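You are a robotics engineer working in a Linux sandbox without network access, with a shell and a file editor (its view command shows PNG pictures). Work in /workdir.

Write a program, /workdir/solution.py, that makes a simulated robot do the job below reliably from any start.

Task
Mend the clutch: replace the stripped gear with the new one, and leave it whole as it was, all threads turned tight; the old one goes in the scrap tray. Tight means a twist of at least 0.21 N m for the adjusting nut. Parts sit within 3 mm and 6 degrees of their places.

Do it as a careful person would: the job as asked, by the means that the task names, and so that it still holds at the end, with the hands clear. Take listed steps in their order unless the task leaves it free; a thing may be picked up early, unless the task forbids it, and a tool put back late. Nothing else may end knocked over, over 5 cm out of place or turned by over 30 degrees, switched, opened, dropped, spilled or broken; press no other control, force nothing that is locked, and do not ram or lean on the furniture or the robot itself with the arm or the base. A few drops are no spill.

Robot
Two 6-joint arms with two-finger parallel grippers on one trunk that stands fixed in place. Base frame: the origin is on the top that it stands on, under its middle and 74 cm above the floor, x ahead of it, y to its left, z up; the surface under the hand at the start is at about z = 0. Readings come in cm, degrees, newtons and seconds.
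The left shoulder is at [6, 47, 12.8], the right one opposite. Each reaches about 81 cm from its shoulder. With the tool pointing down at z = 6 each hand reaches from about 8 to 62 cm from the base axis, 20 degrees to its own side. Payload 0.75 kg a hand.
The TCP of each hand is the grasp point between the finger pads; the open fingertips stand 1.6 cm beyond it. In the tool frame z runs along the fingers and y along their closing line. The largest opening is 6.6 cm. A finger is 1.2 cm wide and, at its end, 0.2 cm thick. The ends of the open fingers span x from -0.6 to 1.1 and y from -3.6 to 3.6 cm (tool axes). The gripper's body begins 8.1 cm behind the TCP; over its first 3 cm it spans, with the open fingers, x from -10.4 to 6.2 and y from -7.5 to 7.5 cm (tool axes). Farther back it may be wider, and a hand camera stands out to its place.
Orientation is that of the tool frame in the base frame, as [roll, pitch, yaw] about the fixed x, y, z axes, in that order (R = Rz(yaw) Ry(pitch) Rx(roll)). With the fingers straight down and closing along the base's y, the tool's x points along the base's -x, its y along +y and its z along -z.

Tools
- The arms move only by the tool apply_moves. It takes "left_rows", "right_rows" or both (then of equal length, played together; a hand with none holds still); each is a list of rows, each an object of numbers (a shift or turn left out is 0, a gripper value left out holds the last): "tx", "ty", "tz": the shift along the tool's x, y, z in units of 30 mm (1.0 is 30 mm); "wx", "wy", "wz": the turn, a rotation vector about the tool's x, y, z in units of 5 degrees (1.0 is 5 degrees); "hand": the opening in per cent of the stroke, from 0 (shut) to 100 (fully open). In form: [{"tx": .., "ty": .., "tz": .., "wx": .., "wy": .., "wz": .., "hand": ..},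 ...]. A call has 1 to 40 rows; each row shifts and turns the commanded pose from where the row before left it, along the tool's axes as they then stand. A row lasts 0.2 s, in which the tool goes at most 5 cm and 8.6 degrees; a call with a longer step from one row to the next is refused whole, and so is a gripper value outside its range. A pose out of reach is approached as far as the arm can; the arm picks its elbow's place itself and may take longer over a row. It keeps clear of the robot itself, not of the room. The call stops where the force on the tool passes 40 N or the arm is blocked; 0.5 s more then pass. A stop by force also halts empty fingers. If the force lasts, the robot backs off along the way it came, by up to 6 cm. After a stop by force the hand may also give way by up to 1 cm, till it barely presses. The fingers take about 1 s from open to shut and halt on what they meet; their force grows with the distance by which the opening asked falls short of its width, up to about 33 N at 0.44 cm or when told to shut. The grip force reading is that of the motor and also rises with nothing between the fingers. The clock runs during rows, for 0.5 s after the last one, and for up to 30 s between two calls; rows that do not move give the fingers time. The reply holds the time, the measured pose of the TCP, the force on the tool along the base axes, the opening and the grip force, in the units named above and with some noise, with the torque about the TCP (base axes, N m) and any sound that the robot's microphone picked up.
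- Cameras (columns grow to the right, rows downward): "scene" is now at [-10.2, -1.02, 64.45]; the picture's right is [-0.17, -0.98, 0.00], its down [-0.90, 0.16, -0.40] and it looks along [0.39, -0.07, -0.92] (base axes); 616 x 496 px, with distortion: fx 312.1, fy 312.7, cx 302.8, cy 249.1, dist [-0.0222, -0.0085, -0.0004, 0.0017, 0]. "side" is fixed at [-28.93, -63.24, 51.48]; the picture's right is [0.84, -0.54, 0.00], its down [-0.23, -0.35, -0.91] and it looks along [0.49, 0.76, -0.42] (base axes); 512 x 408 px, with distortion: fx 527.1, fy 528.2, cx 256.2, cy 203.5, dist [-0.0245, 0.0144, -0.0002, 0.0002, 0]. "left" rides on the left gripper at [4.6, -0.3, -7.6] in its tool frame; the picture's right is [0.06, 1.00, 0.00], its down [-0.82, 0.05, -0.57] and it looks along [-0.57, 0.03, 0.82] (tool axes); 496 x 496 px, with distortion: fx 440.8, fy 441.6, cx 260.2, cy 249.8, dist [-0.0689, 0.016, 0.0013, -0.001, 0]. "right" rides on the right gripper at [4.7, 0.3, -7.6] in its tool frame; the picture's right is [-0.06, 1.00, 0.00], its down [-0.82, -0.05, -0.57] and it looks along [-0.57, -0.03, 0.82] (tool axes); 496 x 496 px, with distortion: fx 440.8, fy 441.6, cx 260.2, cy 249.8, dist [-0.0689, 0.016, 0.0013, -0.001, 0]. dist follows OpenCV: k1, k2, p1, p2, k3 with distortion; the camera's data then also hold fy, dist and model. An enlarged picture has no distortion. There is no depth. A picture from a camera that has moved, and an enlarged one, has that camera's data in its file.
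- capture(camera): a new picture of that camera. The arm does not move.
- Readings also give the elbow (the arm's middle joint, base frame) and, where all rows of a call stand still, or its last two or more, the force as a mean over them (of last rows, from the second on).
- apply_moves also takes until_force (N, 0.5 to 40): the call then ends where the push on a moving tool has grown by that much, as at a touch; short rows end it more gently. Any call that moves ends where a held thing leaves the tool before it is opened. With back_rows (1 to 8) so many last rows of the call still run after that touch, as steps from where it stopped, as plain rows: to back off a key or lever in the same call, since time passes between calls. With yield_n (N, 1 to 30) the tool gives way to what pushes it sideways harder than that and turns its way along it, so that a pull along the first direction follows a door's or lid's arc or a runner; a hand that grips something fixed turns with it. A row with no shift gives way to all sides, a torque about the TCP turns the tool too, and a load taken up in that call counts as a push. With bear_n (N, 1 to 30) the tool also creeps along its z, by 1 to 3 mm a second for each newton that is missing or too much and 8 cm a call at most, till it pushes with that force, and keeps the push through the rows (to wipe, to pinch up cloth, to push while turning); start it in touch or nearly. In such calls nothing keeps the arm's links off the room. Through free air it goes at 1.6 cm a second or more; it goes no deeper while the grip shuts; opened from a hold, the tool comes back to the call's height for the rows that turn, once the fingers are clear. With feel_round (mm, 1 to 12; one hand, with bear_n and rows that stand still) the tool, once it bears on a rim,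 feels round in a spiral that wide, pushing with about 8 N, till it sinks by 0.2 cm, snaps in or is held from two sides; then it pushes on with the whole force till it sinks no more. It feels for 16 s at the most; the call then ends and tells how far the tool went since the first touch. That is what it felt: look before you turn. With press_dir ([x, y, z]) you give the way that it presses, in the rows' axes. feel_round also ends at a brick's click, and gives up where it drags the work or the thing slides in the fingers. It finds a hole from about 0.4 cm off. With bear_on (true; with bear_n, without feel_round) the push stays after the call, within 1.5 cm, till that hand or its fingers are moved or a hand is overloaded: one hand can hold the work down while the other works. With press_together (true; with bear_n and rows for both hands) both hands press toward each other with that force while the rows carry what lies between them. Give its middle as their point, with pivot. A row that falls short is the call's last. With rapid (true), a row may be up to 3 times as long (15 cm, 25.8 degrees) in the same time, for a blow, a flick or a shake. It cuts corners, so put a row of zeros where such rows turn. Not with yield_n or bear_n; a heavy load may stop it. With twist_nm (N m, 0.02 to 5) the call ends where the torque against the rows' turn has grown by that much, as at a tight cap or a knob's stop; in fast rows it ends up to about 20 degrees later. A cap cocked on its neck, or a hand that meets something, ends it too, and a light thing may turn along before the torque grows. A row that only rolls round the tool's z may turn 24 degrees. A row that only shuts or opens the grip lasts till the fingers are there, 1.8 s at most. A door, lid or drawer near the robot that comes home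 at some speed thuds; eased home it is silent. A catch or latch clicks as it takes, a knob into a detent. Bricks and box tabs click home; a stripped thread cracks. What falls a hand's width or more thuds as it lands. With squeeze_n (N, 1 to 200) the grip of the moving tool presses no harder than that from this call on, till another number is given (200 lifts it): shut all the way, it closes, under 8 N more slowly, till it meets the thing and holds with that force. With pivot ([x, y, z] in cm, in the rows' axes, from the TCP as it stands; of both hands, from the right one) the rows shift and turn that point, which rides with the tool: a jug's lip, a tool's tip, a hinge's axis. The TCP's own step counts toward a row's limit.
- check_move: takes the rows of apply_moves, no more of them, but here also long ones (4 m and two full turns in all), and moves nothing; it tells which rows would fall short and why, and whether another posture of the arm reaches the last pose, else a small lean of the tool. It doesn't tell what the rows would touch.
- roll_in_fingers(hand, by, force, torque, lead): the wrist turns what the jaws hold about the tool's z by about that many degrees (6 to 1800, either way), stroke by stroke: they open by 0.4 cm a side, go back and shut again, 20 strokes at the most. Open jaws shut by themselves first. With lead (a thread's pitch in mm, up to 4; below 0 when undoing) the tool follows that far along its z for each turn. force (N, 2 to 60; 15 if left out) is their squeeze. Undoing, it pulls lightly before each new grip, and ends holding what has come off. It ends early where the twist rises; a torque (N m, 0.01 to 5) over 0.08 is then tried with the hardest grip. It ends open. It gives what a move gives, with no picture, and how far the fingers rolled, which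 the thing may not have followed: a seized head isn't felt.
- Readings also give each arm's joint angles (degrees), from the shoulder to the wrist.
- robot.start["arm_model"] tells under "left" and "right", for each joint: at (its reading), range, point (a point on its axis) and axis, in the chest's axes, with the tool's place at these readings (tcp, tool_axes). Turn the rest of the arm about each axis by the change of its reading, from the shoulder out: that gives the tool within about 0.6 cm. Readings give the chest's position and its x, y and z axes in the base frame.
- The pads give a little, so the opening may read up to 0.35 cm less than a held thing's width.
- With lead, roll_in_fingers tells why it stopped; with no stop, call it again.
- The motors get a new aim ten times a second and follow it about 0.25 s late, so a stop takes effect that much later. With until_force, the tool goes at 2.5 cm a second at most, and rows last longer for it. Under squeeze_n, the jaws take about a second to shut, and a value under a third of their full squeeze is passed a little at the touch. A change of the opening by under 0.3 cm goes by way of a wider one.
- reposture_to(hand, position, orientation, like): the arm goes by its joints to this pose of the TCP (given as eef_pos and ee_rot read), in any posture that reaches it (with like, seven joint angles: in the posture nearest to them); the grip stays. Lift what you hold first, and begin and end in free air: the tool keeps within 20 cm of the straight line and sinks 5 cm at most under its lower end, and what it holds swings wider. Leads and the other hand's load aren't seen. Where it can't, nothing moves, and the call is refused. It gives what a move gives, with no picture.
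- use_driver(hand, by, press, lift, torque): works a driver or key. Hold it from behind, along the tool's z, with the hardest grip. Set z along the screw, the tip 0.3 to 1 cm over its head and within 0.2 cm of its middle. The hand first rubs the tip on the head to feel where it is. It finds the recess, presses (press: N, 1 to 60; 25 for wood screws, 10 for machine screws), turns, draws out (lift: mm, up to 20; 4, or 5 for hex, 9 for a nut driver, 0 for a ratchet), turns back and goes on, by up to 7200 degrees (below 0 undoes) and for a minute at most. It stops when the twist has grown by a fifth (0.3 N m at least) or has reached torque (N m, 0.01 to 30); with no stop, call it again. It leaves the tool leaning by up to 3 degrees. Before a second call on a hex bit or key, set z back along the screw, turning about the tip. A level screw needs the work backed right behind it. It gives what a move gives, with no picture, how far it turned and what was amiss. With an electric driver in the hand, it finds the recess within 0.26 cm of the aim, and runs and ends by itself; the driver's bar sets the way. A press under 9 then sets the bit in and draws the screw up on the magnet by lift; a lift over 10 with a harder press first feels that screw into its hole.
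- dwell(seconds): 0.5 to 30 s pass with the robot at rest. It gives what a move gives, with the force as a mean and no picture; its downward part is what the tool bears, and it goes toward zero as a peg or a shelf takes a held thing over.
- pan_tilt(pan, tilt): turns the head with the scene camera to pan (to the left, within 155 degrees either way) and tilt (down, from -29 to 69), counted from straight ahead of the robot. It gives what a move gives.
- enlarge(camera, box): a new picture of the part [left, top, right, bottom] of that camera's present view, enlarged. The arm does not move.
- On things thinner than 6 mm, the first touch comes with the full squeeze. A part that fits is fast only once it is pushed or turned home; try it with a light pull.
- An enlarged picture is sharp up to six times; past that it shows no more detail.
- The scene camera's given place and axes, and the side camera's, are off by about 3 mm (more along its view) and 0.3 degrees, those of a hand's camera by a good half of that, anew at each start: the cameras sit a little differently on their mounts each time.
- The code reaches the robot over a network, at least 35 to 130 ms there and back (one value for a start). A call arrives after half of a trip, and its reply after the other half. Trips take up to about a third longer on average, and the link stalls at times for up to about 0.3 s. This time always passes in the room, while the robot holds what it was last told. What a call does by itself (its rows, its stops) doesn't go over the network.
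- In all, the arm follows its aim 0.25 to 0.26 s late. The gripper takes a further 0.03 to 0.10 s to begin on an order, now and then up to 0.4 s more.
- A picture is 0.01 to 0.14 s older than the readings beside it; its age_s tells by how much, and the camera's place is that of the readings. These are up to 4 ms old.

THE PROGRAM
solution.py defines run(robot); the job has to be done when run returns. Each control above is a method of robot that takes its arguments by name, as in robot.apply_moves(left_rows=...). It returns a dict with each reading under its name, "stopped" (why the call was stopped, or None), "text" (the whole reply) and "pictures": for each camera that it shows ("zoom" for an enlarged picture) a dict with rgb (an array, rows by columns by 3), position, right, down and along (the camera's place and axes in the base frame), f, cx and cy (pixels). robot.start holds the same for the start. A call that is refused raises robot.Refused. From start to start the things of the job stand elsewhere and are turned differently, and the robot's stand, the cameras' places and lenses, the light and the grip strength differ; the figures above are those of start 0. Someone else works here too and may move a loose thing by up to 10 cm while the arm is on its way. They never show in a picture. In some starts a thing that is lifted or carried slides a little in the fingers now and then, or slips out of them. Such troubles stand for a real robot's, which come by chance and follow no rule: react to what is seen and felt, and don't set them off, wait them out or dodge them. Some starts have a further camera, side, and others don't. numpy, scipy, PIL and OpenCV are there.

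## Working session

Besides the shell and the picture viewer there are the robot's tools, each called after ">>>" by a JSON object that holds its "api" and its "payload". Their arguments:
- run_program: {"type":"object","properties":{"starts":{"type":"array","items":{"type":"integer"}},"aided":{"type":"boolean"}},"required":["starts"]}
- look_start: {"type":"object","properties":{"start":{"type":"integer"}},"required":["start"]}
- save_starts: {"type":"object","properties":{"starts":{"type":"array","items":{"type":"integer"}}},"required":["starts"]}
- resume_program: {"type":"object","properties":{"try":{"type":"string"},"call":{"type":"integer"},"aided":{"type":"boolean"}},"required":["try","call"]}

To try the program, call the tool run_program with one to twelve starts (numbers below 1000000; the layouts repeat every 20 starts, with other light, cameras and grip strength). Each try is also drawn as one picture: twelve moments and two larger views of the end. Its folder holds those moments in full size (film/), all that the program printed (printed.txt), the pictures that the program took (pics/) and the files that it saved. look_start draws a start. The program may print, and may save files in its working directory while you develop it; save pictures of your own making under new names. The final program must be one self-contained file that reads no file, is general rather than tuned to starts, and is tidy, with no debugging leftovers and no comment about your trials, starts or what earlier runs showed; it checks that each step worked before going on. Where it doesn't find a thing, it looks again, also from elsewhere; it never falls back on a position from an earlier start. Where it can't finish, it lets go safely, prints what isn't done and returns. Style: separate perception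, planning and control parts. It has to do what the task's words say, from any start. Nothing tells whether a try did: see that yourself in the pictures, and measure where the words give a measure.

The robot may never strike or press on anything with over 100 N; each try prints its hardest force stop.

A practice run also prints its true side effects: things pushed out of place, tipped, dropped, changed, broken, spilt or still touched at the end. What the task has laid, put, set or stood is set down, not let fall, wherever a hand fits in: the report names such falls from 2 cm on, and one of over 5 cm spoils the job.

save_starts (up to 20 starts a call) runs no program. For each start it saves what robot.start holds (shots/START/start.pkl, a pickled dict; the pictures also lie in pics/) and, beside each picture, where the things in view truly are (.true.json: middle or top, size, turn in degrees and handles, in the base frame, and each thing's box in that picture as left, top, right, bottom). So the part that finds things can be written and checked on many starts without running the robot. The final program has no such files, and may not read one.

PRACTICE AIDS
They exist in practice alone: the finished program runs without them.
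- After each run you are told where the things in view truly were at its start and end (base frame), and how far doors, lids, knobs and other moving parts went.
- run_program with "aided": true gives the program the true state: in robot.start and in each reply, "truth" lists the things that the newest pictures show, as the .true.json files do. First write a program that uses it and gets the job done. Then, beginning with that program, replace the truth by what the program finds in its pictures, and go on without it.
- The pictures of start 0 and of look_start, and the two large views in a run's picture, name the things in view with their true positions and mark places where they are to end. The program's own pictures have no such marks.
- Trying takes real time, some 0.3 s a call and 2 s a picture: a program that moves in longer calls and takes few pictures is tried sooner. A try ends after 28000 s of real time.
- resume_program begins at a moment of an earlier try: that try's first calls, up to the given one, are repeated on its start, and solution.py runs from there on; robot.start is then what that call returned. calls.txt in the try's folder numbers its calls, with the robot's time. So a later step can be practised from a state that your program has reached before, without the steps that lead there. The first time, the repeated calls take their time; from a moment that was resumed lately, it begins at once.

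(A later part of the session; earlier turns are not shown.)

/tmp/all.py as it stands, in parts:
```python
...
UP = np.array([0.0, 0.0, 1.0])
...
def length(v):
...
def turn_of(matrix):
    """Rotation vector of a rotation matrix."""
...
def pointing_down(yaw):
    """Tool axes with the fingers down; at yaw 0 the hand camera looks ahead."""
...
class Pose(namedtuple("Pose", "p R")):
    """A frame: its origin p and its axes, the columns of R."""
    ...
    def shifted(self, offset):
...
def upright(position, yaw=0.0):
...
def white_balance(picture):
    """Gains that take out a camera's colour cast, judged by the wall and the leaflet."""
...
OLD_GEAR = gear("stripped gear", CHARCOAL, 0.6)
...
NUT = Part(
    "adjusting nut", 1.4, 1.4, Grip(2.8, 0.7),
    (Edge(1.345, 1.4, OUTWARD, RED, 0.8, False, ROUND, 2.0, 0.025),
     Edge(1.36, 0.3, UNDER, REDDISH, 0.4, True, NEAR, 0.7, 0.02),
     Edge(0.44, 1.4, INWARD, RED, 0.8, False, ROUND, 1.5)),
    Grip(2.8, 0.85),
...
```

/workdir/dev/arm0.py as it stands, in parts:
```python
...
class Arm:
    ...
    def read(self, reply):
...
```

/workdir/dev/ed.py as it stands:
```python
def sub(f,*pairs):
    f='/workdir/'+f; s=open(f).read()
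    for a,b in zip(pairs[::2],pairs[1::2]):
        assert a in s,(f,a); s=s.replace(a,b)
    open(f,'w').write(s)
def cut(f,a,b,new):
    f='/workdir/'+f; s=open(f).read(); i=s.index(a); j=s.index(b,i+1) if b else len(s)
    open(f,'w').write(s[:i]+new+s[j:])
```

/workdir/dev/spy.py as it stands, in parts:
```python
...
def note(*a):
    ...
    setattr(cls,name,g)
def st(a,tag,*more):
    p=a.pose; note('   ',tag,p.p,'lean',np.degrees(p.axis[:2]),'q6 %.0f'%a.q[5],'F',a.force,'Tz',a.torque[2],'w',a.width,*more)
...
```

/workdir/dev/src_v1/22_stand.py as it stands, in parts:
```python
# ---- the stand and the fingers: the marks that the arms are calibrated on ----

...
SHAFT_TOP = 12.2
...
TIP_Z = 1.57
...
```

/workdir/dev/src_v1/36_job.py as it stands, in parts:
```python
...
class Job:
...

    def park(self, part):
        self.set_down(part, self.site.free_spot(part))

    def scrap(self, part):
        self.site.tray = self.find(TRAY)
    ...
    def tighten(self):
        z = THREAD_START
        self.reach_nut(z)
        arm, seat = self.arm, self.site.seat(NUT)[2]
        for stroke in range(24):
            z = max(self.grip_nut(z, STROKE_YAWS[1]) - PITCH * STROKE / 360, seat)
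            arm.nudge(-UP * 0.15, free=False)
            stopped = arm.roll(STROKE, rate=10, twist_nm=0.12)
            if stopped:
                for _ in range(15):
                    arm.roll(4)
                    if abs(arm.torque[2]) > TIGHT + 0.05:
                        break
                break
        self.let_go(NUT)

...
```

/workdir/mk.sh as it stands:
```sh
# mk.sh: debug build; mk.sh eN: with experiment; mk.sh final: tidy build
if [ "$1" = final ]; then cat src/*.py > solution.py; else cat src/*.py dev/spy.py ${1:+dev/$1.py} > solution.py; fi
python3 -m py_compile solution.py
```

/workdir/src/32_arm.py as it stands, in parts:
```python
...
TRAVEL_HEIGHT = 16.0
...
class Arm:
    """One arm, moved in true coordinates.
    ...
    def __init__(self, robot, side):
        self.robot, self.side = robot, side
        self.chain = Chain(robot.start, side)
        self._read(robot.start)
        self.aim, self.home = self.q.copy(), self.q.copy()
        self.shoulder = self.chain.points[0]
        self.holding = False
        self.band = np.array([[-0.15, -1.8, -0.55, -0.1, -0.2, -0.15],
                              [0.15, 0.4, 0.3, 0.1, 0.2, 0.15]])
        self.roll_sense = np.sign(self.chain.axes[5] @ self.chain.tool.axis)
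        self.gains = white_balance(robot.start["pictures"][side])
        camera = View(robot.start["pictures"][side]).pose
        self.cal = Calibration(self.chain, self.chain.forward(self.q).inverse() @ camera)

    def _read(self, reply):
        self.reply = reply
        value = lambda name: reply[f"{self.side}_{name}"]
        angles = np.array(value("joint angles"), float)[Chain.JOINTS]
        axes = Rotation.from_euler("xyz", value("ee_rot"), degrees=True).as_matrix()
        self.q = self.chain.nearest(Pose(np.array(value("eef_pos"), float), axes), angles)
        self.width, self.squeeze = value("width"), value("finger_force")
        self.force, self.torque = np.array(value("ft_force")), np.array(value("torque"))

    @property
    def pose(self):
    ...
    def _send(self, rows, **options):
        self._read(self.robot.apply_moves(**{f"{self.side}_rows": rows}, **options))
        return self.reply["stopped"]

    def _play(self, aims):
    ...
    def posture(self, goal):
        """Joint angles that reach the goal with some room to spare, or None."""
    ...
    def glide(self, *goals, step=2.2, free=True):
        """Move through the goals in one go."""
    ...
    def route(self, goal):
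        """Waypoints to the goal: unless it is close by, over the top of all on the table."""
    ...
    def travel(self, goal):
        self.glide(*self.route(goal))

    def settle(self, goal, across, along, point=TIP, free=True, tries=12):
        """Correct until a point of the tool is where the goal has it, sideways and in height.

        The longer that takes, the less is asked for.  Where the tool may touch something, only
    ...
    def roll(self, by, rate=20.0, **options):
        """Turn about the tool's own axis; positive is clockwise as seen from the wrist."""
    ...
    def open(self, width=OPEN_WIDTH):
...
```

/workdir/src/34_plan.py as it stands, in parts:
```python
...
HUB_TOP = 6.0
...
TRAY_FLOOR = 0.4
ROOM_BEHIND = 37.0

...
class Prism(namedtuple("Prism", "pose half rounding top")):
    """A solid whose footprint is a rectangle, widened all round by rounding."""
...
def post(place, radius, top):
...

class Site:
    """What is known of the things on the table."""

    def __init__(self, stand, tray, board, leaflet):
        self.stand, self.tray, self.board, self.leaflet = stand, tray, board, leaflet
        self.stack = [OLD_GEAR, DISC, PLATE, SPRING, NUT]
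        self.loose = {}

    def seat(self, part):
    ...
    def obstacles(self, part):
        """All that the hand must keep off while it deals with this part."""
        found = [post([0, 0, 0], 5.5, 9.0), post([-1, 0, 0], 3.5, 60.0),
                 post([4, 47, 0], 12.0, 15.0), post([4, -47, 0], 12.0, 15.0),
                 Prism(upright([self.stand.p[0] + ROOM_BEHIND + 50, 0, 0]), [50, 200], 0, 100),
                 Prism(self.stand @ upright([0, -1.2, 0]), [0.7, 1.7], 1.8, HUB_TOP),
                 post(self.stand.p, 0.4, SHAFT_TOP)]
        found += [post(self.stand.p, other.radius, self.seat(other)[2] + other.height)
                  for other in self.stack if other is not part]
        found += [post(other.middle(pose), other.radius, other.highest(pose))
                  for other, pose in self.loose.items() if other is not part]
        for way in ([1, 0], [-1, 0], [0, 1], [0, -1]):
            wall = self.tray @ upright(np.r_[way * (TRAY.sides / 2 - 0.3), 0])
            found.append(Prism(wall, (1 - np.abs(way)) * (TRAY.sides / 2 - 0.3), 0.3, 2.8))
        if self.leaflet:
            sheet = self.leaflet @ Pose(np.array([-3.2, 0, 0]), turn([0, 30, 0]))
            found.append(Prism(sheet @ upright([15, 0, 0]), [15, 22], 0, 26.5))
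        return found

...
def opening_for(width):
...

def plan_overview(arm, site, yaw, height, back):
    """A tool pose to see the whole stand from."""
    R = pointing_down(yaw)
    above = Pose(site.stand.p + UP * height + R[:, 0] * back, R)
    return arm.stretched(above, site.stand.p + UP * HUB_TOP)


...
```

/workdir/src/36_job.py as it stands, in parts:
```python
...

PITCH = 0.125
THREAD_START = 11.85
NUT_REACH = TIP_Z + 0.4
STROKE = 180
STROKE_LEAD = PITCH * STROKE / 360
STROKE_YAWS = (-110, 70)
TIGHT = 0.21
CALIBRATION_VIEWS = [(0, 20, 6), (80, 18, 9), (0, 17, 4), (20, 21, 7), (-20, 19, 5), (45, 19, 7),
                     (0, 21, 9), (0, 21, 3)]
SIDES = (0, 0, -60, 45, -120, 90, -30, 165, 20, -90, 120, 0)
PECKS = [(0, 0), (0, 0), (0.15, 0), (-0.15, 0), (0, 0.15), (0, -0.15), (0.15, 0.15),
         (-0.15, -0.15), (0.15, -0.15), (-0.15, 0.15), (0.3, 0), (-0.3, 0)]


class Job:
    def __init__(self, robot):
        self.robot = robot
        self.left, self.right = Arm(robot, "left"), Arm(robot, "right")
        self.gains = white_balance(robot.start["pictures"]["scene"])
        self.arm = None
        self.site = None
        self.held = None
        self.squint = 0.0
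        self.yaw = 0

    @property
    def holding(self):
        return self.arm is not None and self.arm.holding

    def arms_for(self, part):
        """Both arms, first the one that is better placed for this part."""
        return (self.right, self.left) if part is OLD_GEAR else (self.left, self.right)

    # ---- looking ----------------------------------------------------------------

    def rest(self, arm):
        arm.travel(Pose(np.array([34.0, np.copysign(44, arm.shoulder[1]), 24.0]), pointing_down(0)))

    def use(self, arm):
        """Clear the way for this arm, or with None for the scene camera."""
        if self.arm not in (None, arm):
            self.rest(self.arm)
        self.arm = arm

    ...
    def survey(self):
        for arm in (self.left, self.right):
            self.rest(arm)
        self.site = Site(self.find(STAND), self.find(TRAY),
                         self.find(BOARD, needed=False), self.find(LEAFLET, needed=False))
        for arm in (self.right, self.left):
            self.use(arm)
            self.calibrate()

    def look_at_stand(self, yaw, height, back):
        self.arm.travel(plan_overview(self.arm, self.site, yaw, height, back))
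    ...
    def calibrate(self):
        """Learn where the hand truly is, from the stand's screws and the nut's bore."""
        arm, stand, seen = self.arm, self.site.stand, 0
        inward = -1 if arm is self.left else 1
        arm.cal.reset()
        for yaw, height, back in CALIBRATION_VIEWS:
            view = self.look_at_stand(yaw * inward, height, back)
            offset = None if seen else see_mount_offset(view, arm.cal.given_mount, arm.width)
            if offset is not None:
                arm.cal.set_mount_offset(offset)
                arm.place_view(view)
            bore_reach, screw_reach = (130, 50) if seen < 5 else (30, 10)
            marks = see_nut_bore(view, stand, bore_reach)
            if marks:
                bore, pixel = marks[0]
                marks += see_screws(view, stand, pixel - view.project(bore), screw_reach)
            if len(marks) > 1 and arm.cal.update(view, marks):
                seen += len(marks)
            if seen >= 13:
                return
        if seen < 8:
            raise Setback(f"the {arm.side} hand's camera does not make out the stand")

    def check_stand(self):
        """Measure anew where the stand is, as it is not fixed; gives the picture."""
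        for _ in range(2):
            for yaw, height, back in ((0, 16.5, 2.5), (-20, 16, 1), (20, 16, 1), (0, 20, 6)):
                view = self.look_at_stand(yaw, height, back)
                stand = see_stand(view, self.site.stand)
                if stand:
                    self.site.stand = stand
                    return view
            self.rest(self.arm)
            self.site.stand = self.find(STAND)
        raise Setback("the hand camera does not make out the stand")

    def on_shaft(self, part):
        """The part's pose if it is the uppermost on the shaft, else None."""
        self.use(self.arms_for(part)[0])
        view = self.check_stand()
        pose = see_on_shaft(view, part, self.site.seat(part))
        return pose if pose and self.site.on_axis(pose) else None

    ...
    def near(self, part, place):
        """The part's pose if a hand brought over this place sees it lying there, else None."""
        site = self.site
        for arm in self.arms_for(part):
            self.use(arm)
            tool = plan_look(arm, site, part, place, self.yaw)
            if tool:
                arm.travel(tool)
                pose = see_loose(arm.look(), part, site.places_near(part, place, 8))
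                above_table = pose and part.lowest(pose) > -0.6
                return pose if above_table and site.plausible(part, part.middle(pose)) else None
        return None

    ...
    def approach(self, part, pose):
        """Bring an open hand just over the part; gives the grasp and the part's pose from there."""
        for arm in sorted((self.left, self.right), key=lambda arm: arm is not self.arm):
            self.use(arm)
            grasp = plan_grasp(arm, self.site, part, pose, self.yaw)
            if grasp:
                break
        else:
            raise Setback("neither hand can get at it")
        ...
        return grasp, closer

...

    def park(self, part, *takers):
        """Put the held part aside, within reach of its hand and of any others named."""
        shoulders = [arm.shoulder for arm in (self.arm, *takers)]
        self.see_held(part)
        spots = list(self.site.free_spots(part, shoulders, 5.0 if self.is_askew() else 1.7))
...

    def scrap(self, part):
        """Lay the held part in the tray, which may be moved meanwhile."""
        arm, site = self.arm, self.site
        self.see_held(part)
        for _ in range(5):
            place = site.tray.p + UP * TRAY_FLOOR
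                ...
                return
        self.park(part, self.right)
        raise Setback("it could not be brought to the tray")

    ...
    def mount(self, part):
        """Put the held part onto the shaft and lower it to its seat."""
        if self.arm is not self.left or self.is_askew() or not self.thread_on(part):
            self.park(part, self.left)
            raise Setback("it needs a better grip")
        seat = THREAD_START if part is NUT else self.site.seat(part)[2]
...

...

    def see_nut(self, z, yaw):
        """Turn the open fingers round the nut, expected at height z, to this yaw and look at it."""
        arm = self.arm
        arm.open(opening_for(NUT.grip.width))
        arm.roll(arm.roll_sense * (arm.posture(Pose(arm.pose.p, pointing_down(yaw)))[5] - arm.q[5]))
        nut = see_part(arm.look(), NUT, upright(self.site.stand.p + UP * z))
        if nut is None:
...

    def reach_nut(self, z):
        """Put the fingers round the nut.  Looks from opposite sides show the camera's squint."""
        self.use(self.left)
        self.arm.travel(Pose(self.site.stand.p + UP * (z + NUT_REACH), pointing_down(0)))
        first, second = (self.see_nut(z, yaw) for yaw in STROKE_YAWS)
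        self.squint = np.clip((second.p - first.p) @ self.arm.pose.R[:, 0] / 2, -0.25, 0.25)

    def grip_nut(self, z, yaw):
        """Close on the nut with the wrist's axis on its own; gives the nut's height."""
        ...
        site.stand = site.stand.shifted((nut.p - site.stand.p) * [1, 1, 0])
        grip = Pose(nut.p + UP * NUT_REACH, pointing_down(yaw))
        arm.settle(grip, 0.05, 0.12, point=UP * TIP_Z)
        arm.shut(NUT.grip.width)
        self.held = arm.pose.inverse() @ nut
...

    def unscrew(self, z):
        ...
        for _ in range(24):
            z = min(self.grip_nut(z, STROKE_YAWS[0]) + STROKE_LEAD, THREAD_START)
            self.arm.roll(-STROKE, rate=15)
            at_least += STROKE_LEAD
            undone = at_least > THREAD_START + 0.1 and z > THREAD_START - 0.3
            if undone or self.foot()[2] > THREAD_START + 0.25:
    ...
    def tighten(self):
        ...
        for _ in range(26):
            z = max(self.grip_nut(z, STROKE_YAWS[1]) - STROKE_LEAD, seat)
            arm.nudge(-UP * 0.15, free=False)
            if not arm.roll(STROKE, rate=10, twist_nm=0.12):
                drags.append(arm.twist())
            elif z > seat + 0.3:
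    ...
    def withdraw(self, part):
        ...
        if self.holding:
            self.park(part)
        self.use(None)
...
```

```bash
cd /workdir && cat > /tmp/e.py <<'EOF'
exec(open('/workdir/dev/ed.py').read())
import re,glob
cut('src/36_job.py','PITCH = 0.125','    # ---- looking','''PITCH = 0.125
THREAD_START = 11.85        # height of the nut's foot where its thread begins to grip
NUT_REACH = TIP_Z + 0.4     # height of the TCP over the nut's foot while turning it
STROKE = 180
STROKE_LEAD = PITCH * STROKE / 360
TIGHT = 0.21

# Places to see the stand from, as (yaw, height, distance back from the shaft).
CALIBRATION_VIEWS = [(0, 20, 6), (80, 18, 9), (0, 17, 4), (20, 21, 7), (-20, 19, 5), (45, 19, 7),
                     (0, 21, 9), (0, 21, 3)]
CHECK_VIEWS = [(0, 16.5, 2.5), (-20, 16, 1), (20, 16, 1), (0, 20, 6)]

# The yaws favoured in one attempt after another, and the offsets tried at the shaft's tip.
SIDES = (0, 0, -60, 45, -120, 90, -30, 165, 20, -90, 120, 0)
PECKS = [(0, 0), (0, 0), (0.15, 0), (-0.15, 0), (0, 0.15), (0, -0.15), (0.15, 0.15),
         (-0.15, -0.15), (0.15, -0.15), (-0.15, 0.15), (0.3, 0), (-0.3, 0)]


class Job:
    """The repair.  One arm works at a time, while the other rests aside."""

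    def __init__(self, robot):
        self.robot = robot
        self.left, self.right = Arm(robot, "left"), Arm(robot, "right")
        self.gains = white_balance(robot.start["pictures"]["scene"])
        self.site = None
        self.fitter = None      # the arm that turns the nut and fits the parts
        self.scrapper = None    # the arm that serves the tray
        self.arm = None         # the arm at work
        self.held = None        # the held part's pose in the tool frame
        self.squint = 0.0       # the error, along the tool's x, with which the nut is seen
        self.yaw = 0            # the side from which parts are approached

    @property
    def holding(self):
        return self.arm is not None and self.arm.holding

    def arm_for(self, part):
        return self.scrapper if part is OLD_GEAR else self.fitter

    def both_arms(self, first):
        return first, self.left if first is self.right else self.right

''')
sub('src/36_job.py',
'''    def rest(self, arm):
        arm.travel(Pose(np.array([34.0, np.copysign(44, arm.shoulder[1]), 24.0]), pointing_down(0)))

''','',
'self.rest(self.arm)','self.arm.rest()','self.rest(arm)','arm.rest()',
'''            self.use(arm)
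            self.calibrate()
''','''            self.use(arm)
            self.calibrate()
        self.fitter, self.scrapper = plan_roles(self.left, self.right, self.site)
''',
'''        inward = -1 if arm is self.left else 1
''','','yaw * inward','yaw * arm.inward',
'((0, 16.5, 2.5), (-20, 16, 1), (20, 16, 1), (0, 20, 6)):','CHECK_VIEWS:',
'self.use(self.arms_for(part)[0])','self.use(self.arm_for(part))',
'for arm in self.arms_for(part):','for arm in self.both_arms(self.arm_for(part)):',
'sorted((self.left, self.right), key=lambda arm: arm is not self.arm)','self.both_arms(self.arm)',
'''    def park(self, part, *takers):
        """Put the held part aside, within reach of its hand and of any others named."""
        shoulders = [arm.shoulder for arm in (self.arm, *takers)]
''','''    def park(self, part):
        """Put the held part aside, within reach of the arm that is to take it next."""
        shoulders = [self.arm.shoulder, self.arm_for(part).shoulder]
''',
'self.park(part, self.right)','self.park(part)','self.park(part, self.left)','self.park(part)',
'if self.arm is not self.left or','if self.arm is not self.fitter or',
'''    def see_nut(self, z, yaw):
        """Turn the open fingers round the nut, expected at height z, to this yaw and look at it."""
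        arm = self.arm
        arm.open(opening_for(NUT.grip.width))
        arm.roll(arm.roll_sense * (arm.posture(Pose(arm.pose.p, pointing_down(yaw)))[5] - arm.q[5]))
''','''    def stroke_axes(self, end):
        """The tool's axes at the clockwise (-1) or anticlockwise (1) end of a stroke."""
        return pointing_down(20 * self.arm.inward + end * STROKE / 2)

    def see_nut(self, z, end):
        """Turn the open fingers to one end of a stroke, and look for the nut at height z."""
        arm = self.arm
        arm.open(opening_for(NUT.grip.width))
        arm.roll(turn_of(arm.pose.R @ self.stroke_axes(0).T)[2] - end * STROKE / 2)
''',
'''        self.use(self.left)
''','''        self.use(self.fitter)
''',
'(self.see_nut(z, yaw) for yaw in STROKE_YAWS)','self.see_nut(z, -1), self.see_nut(z, 1)',
'''    def grip_nut(self, z, yaw):''','''    def grip_nut(self, z, end):''',
'''        arm, site = self.arm, self.site
        nut = self.see_nut(z, yaw).shifted(-self.squint * pointing_down(yaw)[:, 0])
''','''        arm, site, axes = self.arm, self.site, self.stroke_axes(end)
        nut = self.see_nut(z, end).shifted(-self.squint * axes[:, 0])
''',
'''        grip = Pose(nut.p + UP * NUT_REACH, pointing_down(yaw))
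        arm.settle(grip, 0.05, 0.12, point=UP * TIP_Z)
''','''        arm.settle(Pose(nut.p + UP * NUT_REACH, axes), 0.05, 0.12, point=UP * TIP_Z)
''',
'STROKE_YAWS[0]','-1','STROKE_YAWS[1]','1')
sub('src/32_arm.py',
'''        self.shoulder = self.chain.points[0]
''','''        self.shoulder = self.chain.points[0]
        self.inward = -np.sign(self.shoulder[1])
''',
'''        self.reply = reply
        value = lambda name: reply[f"{self.side}_{name}"]
''','''        def value(name):
            return reply[f"{self.side}_{name}"]

''',
'''        self.width, self.squeeze = value("width"), value("finger_force")
        self.force, self.torque = np.array(value("ft_force")), np.array(value("torque"))
''','''        self.width, self.torque = value("width"), np.array(value("torque"))
''',
'''        self._read(self.robot.apply_moves(**{f"{self.side}_rows": rows}, **options))
        return self.reply["stopped"]
''','''        reply = self.robot.apply_moves(**{f"{self.side}_rows": rows}, **options)
        self._read(reply)
        return reply["stopped"]
''',
'''        self.glide(*self.route(goal))
''','''        self.glide(*self.route(goal))

    def rest(self):
        self.travel(Pose(np.array([34.0, -44.0 * self.inward, 24.0]), pointing_down(0)))
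''')
sub('src/34_plan.py',
'''def plan_overview(''','''def plan_roles(left, right, site):
    """The arm that is to work over the shaft, and the one that is to serve the tray."""
    over_shaft = Pose(site.stand.p + UP * (TRAVEL_HEIGHT + 1), pointing_down(0))
    fitter = right if left.posture(over_shaft) is None else left
    return fitter, min(left, right, key=lambda arm: length(arm.shoulder - site.tray.p))


def plan_overview(''',
'ROOM_BEHIND = 37.0','ROOM_BEHIND = 37.0          # how far the hands may go beyond the stand',
'''        found = [post([0, 0, 0], 5.5, 9.0), post([-1, 0, 0], 3.5, 60.0),
                 post([4, 47, 0], 12.0, 15.0), post([4, -47, 0], 12.0, 15.0),
                 Prism(upright([self.stand.p[0] + ROOM_BEHIND + 50, 0, 0]), [50, 200], 0, 100),
                 Prism(self.stand @ upright([0, -1.2, 0]), [0.7, 1.7], 1.8, HUB_TOP),
                 post(self.stand.p, 0.4, SHAFT_TOP)]
''','''        behind = Prism(upright([self.stand.p[0] + ROOM_BEHIND + 50, 0, 0]), [50, 200], 0, 100)
        gearbox = Prism(self.stand @ upright([0, -1.2, 0]), [0.7, 1.7], 1.8, HUB_TOP)
        found = ROBOT_BODY + [behind, gearbox, post(self.stand.p, 0.4, SHAFT_TOP)]
''',
'''class Site:''','''# The mast with its foot, and the feet of the two arms.
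ROBOT_BODY = [post([-1, 0, 0], 3.5, 60.0), post([0, 0, 0], 5.5, 9.0),
              post([4, 47, 0], 12.0, 15.0), post([4, -47, 0], 12.0, 15.0)]


class Site:''')
for f in glob.glob('/workdir/src/*.py'):
    s=open(f).read()
    s=re.sub(r'^( *# ---- .*?) -+$',lambda m:(m.group(1)+' ').ljust(79,'-'),s,flags=re.M)
    open(f,'w').write(s)
sub('src/22_stand.py','# ---- the stand and the fingers: the marks that the arms are calibrated on ---',"# ---- the stand and the fingers: the marks to calibrate the arms on ----------")
sub('dev/spy.py',"def st(a,tag,*more):","def a_read(s,r,reply): s.squeeze=reply[s.side+'_finger_force']; s.force=np.array(reply[s.side+'_ft_force'])\nwrapm(Arm,'_read',a_read)\ndef st(a,tag,*more):")
EOF
python3 /tmp/e.py; grep -n "self.left\|self.right" src/36_job.py; grep -hn "# ----" src/*.py; awk 'length>100{print FILENAME": "FNR": "length}' src/*.py
cat > dev/e17.py <<'EOF'


_init=Job.__init__
def init(s,robot):
    _init(s,robot); s.survey(); p=s.site.stand.p; sg=1 if p[1]>4 else -1
    arm=s.right if sg>0 else s.left; s.use(arm)
    arm._send([{'hand':0.}]); R=pointing_down(0)
    arm.travel(Pose(p+[0.3,-sg*9.5,2.2],R)); arm.glide(Pose(p+[0.3,-sg*2.6,2.2],R),step=.6,free=False)
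    arm.glide(arm.pose.shifted([0,-sg*1.,0]),free=False); arm.glide(arm.pose.shifted(UP*14)); arm.open(); s.use(None); note('MOVED')
Job.__init__=init
EOF
sh mk.sh e17
```

```text
28:        self.left, self.right = Arm(robot, "left"), Arm(robot, "right")
46:        return first, self.left if first is self.right else self.right
75:        for arm in (self.left, self.right):
79:        for arm in (self.right, self.left):
82:        self.fitter, self.scrapper = plan_roles(self.left, self.right, self.site)
1:# ---- colours, and the large things on the table -----------------------------
1:# ---- the stand and the fingers: the marks to calibrate the arms on ----------
1:# ---- the round parts --------------------------------------------------------
48:    # ---- looking ------------------------------------------------------------
191:    # ---- taking and putting -------------------------------------------------
341:    # ---- the nut ------------------------------------------------------------
417:    # ---- the steps ----------------------------------------------------------
```

>>> {"api": "run_program", "payload": {"starts": [141,143,156,153,140,142,154,157], "aided": true}}

```text
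start 141: the program ran to its end; ended at 1196 s after 637 calls; force stops 0; side effects: slp stand was pushed out of place; picture: runs/038_start141/film.png
truly, at the start (base frame, cm): new gear middle [24.0, 22.2, 2.4], turned -90.0 degrees; friction disc middle [19.5, -3.0, 7.6], turned -90.0 degrees; pressure plate middle [19.5, -3.0, 8.5], turned -90.0 degrees; clutch spring middle [19.5, -3.0, 10.1], turned -90.0 degrees; adjusting nut middle [19.5, -3.0, 11.8], turned -90.0 degrees; stripped gear middle [19.5, -3.0, 6.7], turned -90.0 degrees; scrap tray top [15.7, -25.7, 0.4], turned -71.0 degrees; clutch leaflet middle [47.3, -4.4, 13.3], turned -90.0 degrees; peg board middle [19.5, 18.0, 1.1], turned -90.0 degrees; scrap tray middle [15.7, -25.7, 1.4], turned -71.0 degrees; gearbox stand middle [19.5, -3.0, 6.1], turned -90.0 degrees
truly, at the end (base frame, cm): new gear middle [19.9, -8.8, 6.7], turned -71.0 degrees; friction disc middle [19.9, -8.8, 7.6], turned -98.0 degrees; pressure plate middle [19.9, -8.8, 8.5], turned -98.0 degrees; clutch spring middle [19.9, -8.9, 10.1], turned -98.0 degrees; adjusting nut middle [19.9, -8.8, 11.8], turned -75.0 degrees; stripped gear middle [15.5, -25.7, 1.1], turned -96.0 degrees; scrap tray top [15.7, -25.7, 0.4], turned -71.0 degrees; scrap tray middle [15.7, -25.7, 1.4], turned -71.0 degrees; peg board middle [19.5, 18.0, 1.1], turned -90.0 degrees; gearbox stand middle [19.9, -8.8, 6.1], turned -97.0 degrees; clutch leaflet middle [47.3, -4.4, 13.3], turned -90.0 degrees
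new gear: it needs a better grip
The clutch is mended, its nut is tight and the stripped gear is in the tray.

start 143: the program ran to its end; ended at 1205 s after 652 calls; force stops 0; side effects: slp stand was pushed out of place; picture: runs/038_start143/film.png
truly, at the start (base frame, cm): new gear middle [19.0, 22.2, 2.4], turned -90.0 degrees; friction disc middle [14.5, -3.0, 7.6], turned -90.0 degrees; pressure plate middle [14.5, -3.0, 8.5], turned -90.0 degrees; clutch spring middle [14.5, -3.0, 10.1], turned -90.0 degrees; adjusting nut middle [14.5, -3.0, 11.8], turned -90.0 degrees; stripped gear middle [14.5, -3.0, 6.7], turned -90.0 degrees; scrap tray top [12.8, -26.8, 0.4], turned -94.0 degrees; clutch leaflet middle [40.5, 4.8, 13.3], turned -88.0 degrees; gearbox stand middle [14.5, -3.0, 6.1], turned -90.0 degrees; scrap tray middle [12.8, -26.8, 1.4], turned -94.0 degrees; peg board middle [14.5, 18.0, 1.1], turned -90.0 degrees
truly, at the end (base frame, cm): new gear middle [14.7, -9.1, 6.7], turned -90.0 degrees; friction disc middle [14.7, -9.1, 7.6], turned -119.0 degrees; pressure plate middle [14.7, -9.0, 8.5], turned -89.0 degrees; clutch spring middle [14.8, -9.1, 10.1], turned -89.0 degrees; adjusting nut middle [14.7, -9.1, 11.8], turned -78.0 degrees; stripped gear middle [12.7, -26.8, 1.1], turned -88.0 degrees; scrap tray top [12.8, -26.8, 0.4], turned -94.0 degrees; scrap tray middle [12.8, -26.8, 1.4], turned -94.0 degrees; peg board middle [14.5, 18.0, 1.1], turned -90.0 degrees; clutch leaflet middle [40.5, 4.8, 13.3], turned -88.0 degrees; gearbox stand middle [14.7, -9.1, 6.1], turned -89.0 degrees
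new gear: it needs a better grip
The clutch is mended, its nut is tight and the stripped gear is in the tray.

start 156: the program ran to its end; ended at 1151 s after 639 calls; force stops 0; side effects: slp stand was pushed out of place; picture: runs/038_start156/film.png
truly, at the start (base frame, cm): new gear middle [38.2, 24.3, 0.7], turned -11.0 degrees; friction disc middle [24.5, -3.0, 7.6], turned -90.0 degrees; pressure plate middle [24.5, -3.0, 8.5], turned -90.0 degrees; clutch spring middle [24.5, -3.0, 10.1], turned -90.0 degrees; adjusting nut middle [24.5, -3.0, 11.8], turned -90.0 degrees; stripped gear middle [24.5, -3.0, 6.7], turned -90.0 degrees; scrap tray top [21.8, -23.0, 0.4], turned -89.0 degrees; clutch leaflet middle [49.7, -3.9, 13.3], turned -93.0 degrees; peg board middle [24.5, 18.0, 1.1], turned -90.0 degrees; gearbox stand middle [24.5, -3.0, 6.1], turned -90.0 degrees; scrap tray middle [21.8, -23.0, 1.4], turned -89.0 degrees
truly, at the end (base frame, cm): new gear middle [25.3, -8.6, 6.7], turned -11.0 degrees; friction disc middle [25.3, -8.6, 7.6], turned -121.0 degrees; pressure plate middle [25.2, -8.6, 8.5], turned -108.0 degrees; clutch spring middle [25.3, -8.5, 10.1], turned 105.0 degrees; adjusting nut middle [25.3, -8.6, 11.8], turned -106.0 degrees; stripped gear middle [21.6, -23.1, 1.1], turned -105.0 degrees; scrap tray top [21.6, -23.4, 0.4], turned -91.0 degrees; scrap tray middle [21.6, -23.4, 1.4], turned -91.0 degrees; peg board middle [24.5, 18.0, 1.1], turned -90.0 degrees; gearbox stand middle [25.3, -8.6, 6.1], turned -105.0 degrees; clutch leaflet middle [49.7, -3.9, 13.3], turned -93.0 degrees
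pressure plate: it slipped out of the fingers
new gear: it needs a better grip
The clutch is mended, its nut is tight and the stripped gear is in the tray.

start 153: the program ran to its end; ended at 1118 s after 608 calls; force stops 0; side effects: slp stand was pushed out of place; picture: runs/038_start153/film.png
truly, at the start (base frame, cm): new gear middle [16.2, 3.4, 2.1], turned 73.0 degrees; friction disc middle [19.5, -3.0, 7.6], turned -90.0 degrees; pressure plate middle [19.5, -3.0, 8.5], turned -90.0 degrees; clutch spring middle [19.5, -3.0, 10.1], turned -90.0 degrees; adjusting nut middle [19.5, -3.0, 11.8], turned -90.0 degrees; stripped gear middle [19.5, -3.0, 6.7], turned -90.0 degrees; scrap tray top [18.6, -23.0, 0.4], turned -86.0 degrees; clutch leaflet middle [45.3, 0.7, 13.3], turned -93.0 degrees; gearbox stand middle [19.5, -3.0, 6.1], turned -90.0 degrees; scrap tray middle [18.6, -23.0, 1.4], turned -86.0 degrees; peg board middle [20.4, 18.8, 1.1], turned -92.0 degrees
truly, at the end (base frame, cm): new gear middle [20.0, -8.6, 6.7], turned -13.0 degrees; friction disc middle [20.0, -8.7, 7.6], turned -97.0 degrees; pressure plate middle [20.0, -8.6, 8.5], turned -96.0 degrees; clutch spring middle [20.0, -8.6, 10.1], turned -143.0 degrees; adjusting nut middle [20.0, -8.7, 11.8], turned 27.0 degrees; stripped gear middle [18.6, -23.1, 1.1], turned -96.0 degrees; scrap tray top [18.5, -23.4, 0.4], turned -87.0 degrees; scrap tray middle [18.5, -23.4, 1.4], turned -87.0 degrees; peg board middle [20.4, 18.8, 1.1], turned -92.0 degrees; gearbox stand middle [20.0, -8.7, 6.1], turned -96.0 degrees
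The clutch is mended, its nut is tight and the stripped gear is in the tray.

start 140: the program ran to its end; ended at 1214 s after 629 calls; force stops 0; side effects: slp stand was pushed out of place; picture: runs/038_start140/film.png
truly, at the start (base frame, cm): new gear middle [23.1, 5.1, 0.7], turned -68.0 degrees; friction disc middle [14.5, 7.0, 7.6], turned -90.0 degrees; pressure plate middle [14.5, 7.0, 8.5], turned -90.0 degrees; clutch spring middle [14.5, 7.0, 10.1], turned -90.0 degrees; adjusting nut middle [14.5, 7.0, 11.8], turned -90.0 degrees; stripped gear middle [14.5, 7.0, 6.7], turned -90.0 degrees; scrap tray top [18.7, -18.3, 0.4], turned -112.0 degrees; clutch leaflet middle [40.0, 8.9, 13.3], turned -89.0 degrees; scrap tray middle [18.7, -18.3, 1.4], turned -112.0 degrees; peg board middle [18.8, 29.9, 1.1], turned -93.0 degrees; gearbox stand middle [14.5, 7.0, 6.1], turned -90.0 degrees
truly, at the end (base frame, cm): new gear middle [14.5, 13.4, 6.7], turned -71.0 degrees; friction disc middle [14.5, 13.4, 7.6], turned -91.0 degrees; pressure plate middle [14.5, 13.4, 8.5], turned -91.0 degrees; clutch spring middle [14.4, 13.5, 10.1], turned -93.0 degrees; adjusting nut middle [14.5, 13.4, 11.8], turned 32.0 degrees; stripped gear middle [19.0, -18.4, 1.1], turned -135.0 degrees; scrap tray top [18.7, -18.3, 0.4], turned -112.0 degrees; peg board middle [18.8, 29.9, 1.1], turned -93.0 degrees; scrap tray middle [18.7, -18.3, 1.4], turned -112.0 degrees; clutch leaflet middle [40.0, 8.9, 13.3], turned -89.0 degrees; gearbox stand middle [14.5, 13.4, 6.1], turned -91.0 degrees
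The clutch is mended, its nut is tight and the stripped gear is in the tray.

start 142: the program ran to its end; ended at 1208 s after 643 calls; force stops 0; side effects: slp stand was pushed out of place; picture: runs/038_start142/film.png
truly, at the start (base frame, cm): new gear middle [18.4, 13.0, 2.1], turned -120.0 degrees; friction disc middle [14.5, 7.0, 7.6], turned -90.0 degrees; pressure plate middle [14.5, 7.0, 8.5], turned -90.0 degrees; clutch spring middle [14.5, 7.0, 10.1], turned -90.0 degrees; adjusting nut middle [14.5, 7.0, 11.8], turned -90.0 degrees; stripped gear middle [14.5, 7.0, 6.7], turned -90.0 degrees; scrap tray top [14.1, -14.8, 0.4], turned -120.0 degrees; peg board middle [14.9, 29.9, 1.1], turned -87.0 degrees; clutch leaflet middle [39.4, -1.3, 13.3], turned -86.0 degrees; gearbox stand middle [14.5, 7.0, 6.1], turned -90.0 degrees
truly, at the end (base frame, cm): new gear middle [14.5, 12.4, 6.7], turned -135.0 degrees; friction disc middle [14.5, 12.4, 7.6], turned -90.0 degrees; pressure plate middle [14.4, 12.4, 8.5], turned -90.0 degrees; clutch spring middle [14.4, 12.4, 10.1], turned -90.0 degrees; adjusting nut middle [14.5, 12.4, 11.8], turned 146.0 degrees; stripped gear middle [14.0, -14.1, 1.1], turned -119.0 degrees; scrap tray top [14.1, -14.3, 0.4], turned -120.0 degrees; peg board middle [14.9, 29.9, 1.1], turned -87.0 degrees; scrap tray middle [14.1, -14.3, 1.4], turned -120.0 degrees; gearbox stand middle [14.5, 12.4, 6.1], turned -89.0 degrees
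The clutch is mended, its nut is tight and the stripped gear is in the tray.

start 154: the program ran to its end; ended at 1201 s after 653 calls; force stops 0; side effects: slp stand was pushed out of place; picture: runs/038_start154/film.png
truly, at the start (base frame, cm): new gear middle [31.3, 8.0, 1.5], turned 97.0 degrees; friction disc middle [24.5, 7.0, 7.6], turned -90.0 degrees; pressure plate middle [24.5, 7.0, 8.5], turned -90.0 degrees; clutch spring middle [24.5, 7.0, 10.1], turned -90.0 degrees; adjusting nut middle [24.5, 7.0, 11.8], turned -90.0 degrees; stripped gear middle [24.5, 7.0, 6.7], turned -90.0 degrees; scrap tray top [22.2, -12.5, 0.4], turned -53.0 degrees; clutch leaflet middle [50.3, 17.8, 13.3], turned -88.0 degrees; gearbox stand middle [24.5, 7.0, 6.1], turned -90.0 degrees; peg board middle [26.4, 28.3, 1.1], turned -80.0 degrees; scrap tray middle [22.2, -12.5, 1.4], turned -53.0 degrees
truly, at the end (base frame, cm): new gear middle [25.4, 12.6, 6.7], turned -7.0 degrees; friction disc middle [25.3, 12.6, 7.6], turned -82.0 degrees; pressure plate middle [25.4, 12.6, 8.5], turned -82.0 degrees; clutch spring middle [25.3, 12.5, 10.1], turned -80.0 degrees; adjusting nut middle [25.4, 12.6, 11.8], turned 173.0 degrees; stripped gear middle [22.2, -12.4, 1.1], turned -157.0 degrees; scrap tray top [22.2, -12.5, 0.4], turned -53.0 degrees; peg board middle [26.4, 29.4, 1.1], turned -82.0 degrees; clutch leaflet middle [50.3, 17.8, 13.3], turned -88.0 degrees; gearbox stand middle [25.4, 12.6, 6.1], turned -82.0 degrees; scrap tray middle [22.2, -12.5, 1.4], turned -53.0 degrees
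The clutch is mended, its nut is tight and the stripped gear is in the tray.

start 157: the program ran to its end; ended at 1214 s after 631 calls; force stops 0; side effects: slp stand was pushed out of place; picture: runs/038_start157/film.png
truly, at the start (base frame, cm): new gear middle [15.1, 12.4, 2.1], turned 30.0 degrees; friction disc middle [14.5, 7.0, 7.6], turned -90.0 degrees; pressure plate middle [14.5, 7.0, 8.5], turned -90.0 degrees; clutch spring middle [14.5, 7.0, 10.1], turned -90.0 degrees; adjusting nut middle [14.5, 7.0, 11.8], turned -90.0 degrees; stripped gear middle [14.5, 7.0, 6.7], turned -90.0 degrees; scrap tray top [13.5, -13.7, 0.4], turned -94.0 degrees; clutch leaflet middle [40.1, 10.9, 13.3], turned -93.0 degrees; gearbox stand middle [14.5, 7.0, 6.1], turned -90.0 degrees; peg board middle [17.0, 28.3, 1.1], turned -100.0 degrees; scrap tray middle [13.5, -13.7, 1.4], turned -94.0 degrees
truly, at the end (base frame, cm): new gear middle [14.2, 13.0, 6.7], turned 98.0 degrees; friction disc middle [14.2, 13.0, 7.6], turned -98.0 degrees; pressure plate middle [14.2, 12.9, 8.5], turned -97.0 degrees; clutch spring middle [14.1, 13.0, 10.1], turned -100.0 degrees; adjusting nut middle [14.2, 13.0, 11.8], turned -104.0 degrees; stripped gear middle [13.7, -13.8, 1.1], turned -126.0 degrees; scrap tray top [13.5, -13.7, 0.4], turned -94.0 degrees; peg board middle [17.2, 29.4, 1.1], turned -98.0 degrees; clutch leaflet middle [40.1, 10.9, 13.3], turned -93.0 degrees; scrap tray middle [13.5, -13.7, 1.4], turned -94.0 degrees; gearbox stand middle [14.2, 13.0, 6.1], turned -96.0 degrees
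The clutch is mended, its nut is tight and the stripped gear is in the tray.
```

```bash
cd /workdir && cat > /tmp/e.py <<'EOF'
exec(open('/workdir/dev/ed.py').read())
sub('src/36_job.py',
'''            self.arm.roll(-STROKE, rate=15)
            at_least += STROKE_LEAD
''','''            stopped = self.arm.roll(-STROKE, rate=15)
            at_least += 0 if stopped else STROKE_LEAD
''',
'''            if not arm.roll(STROKE, rate=10, twist_nm=0.12):
''','''            stopped = arm.roll(STROKE, rate=10, twist_nm=0.12)
            if not stopped:
''',
'"it needs a better grip"','"it has to be gripped anew"')
EOF
python3 /tmp/e.py; sh mk.sh
```

```text
(no output)
```

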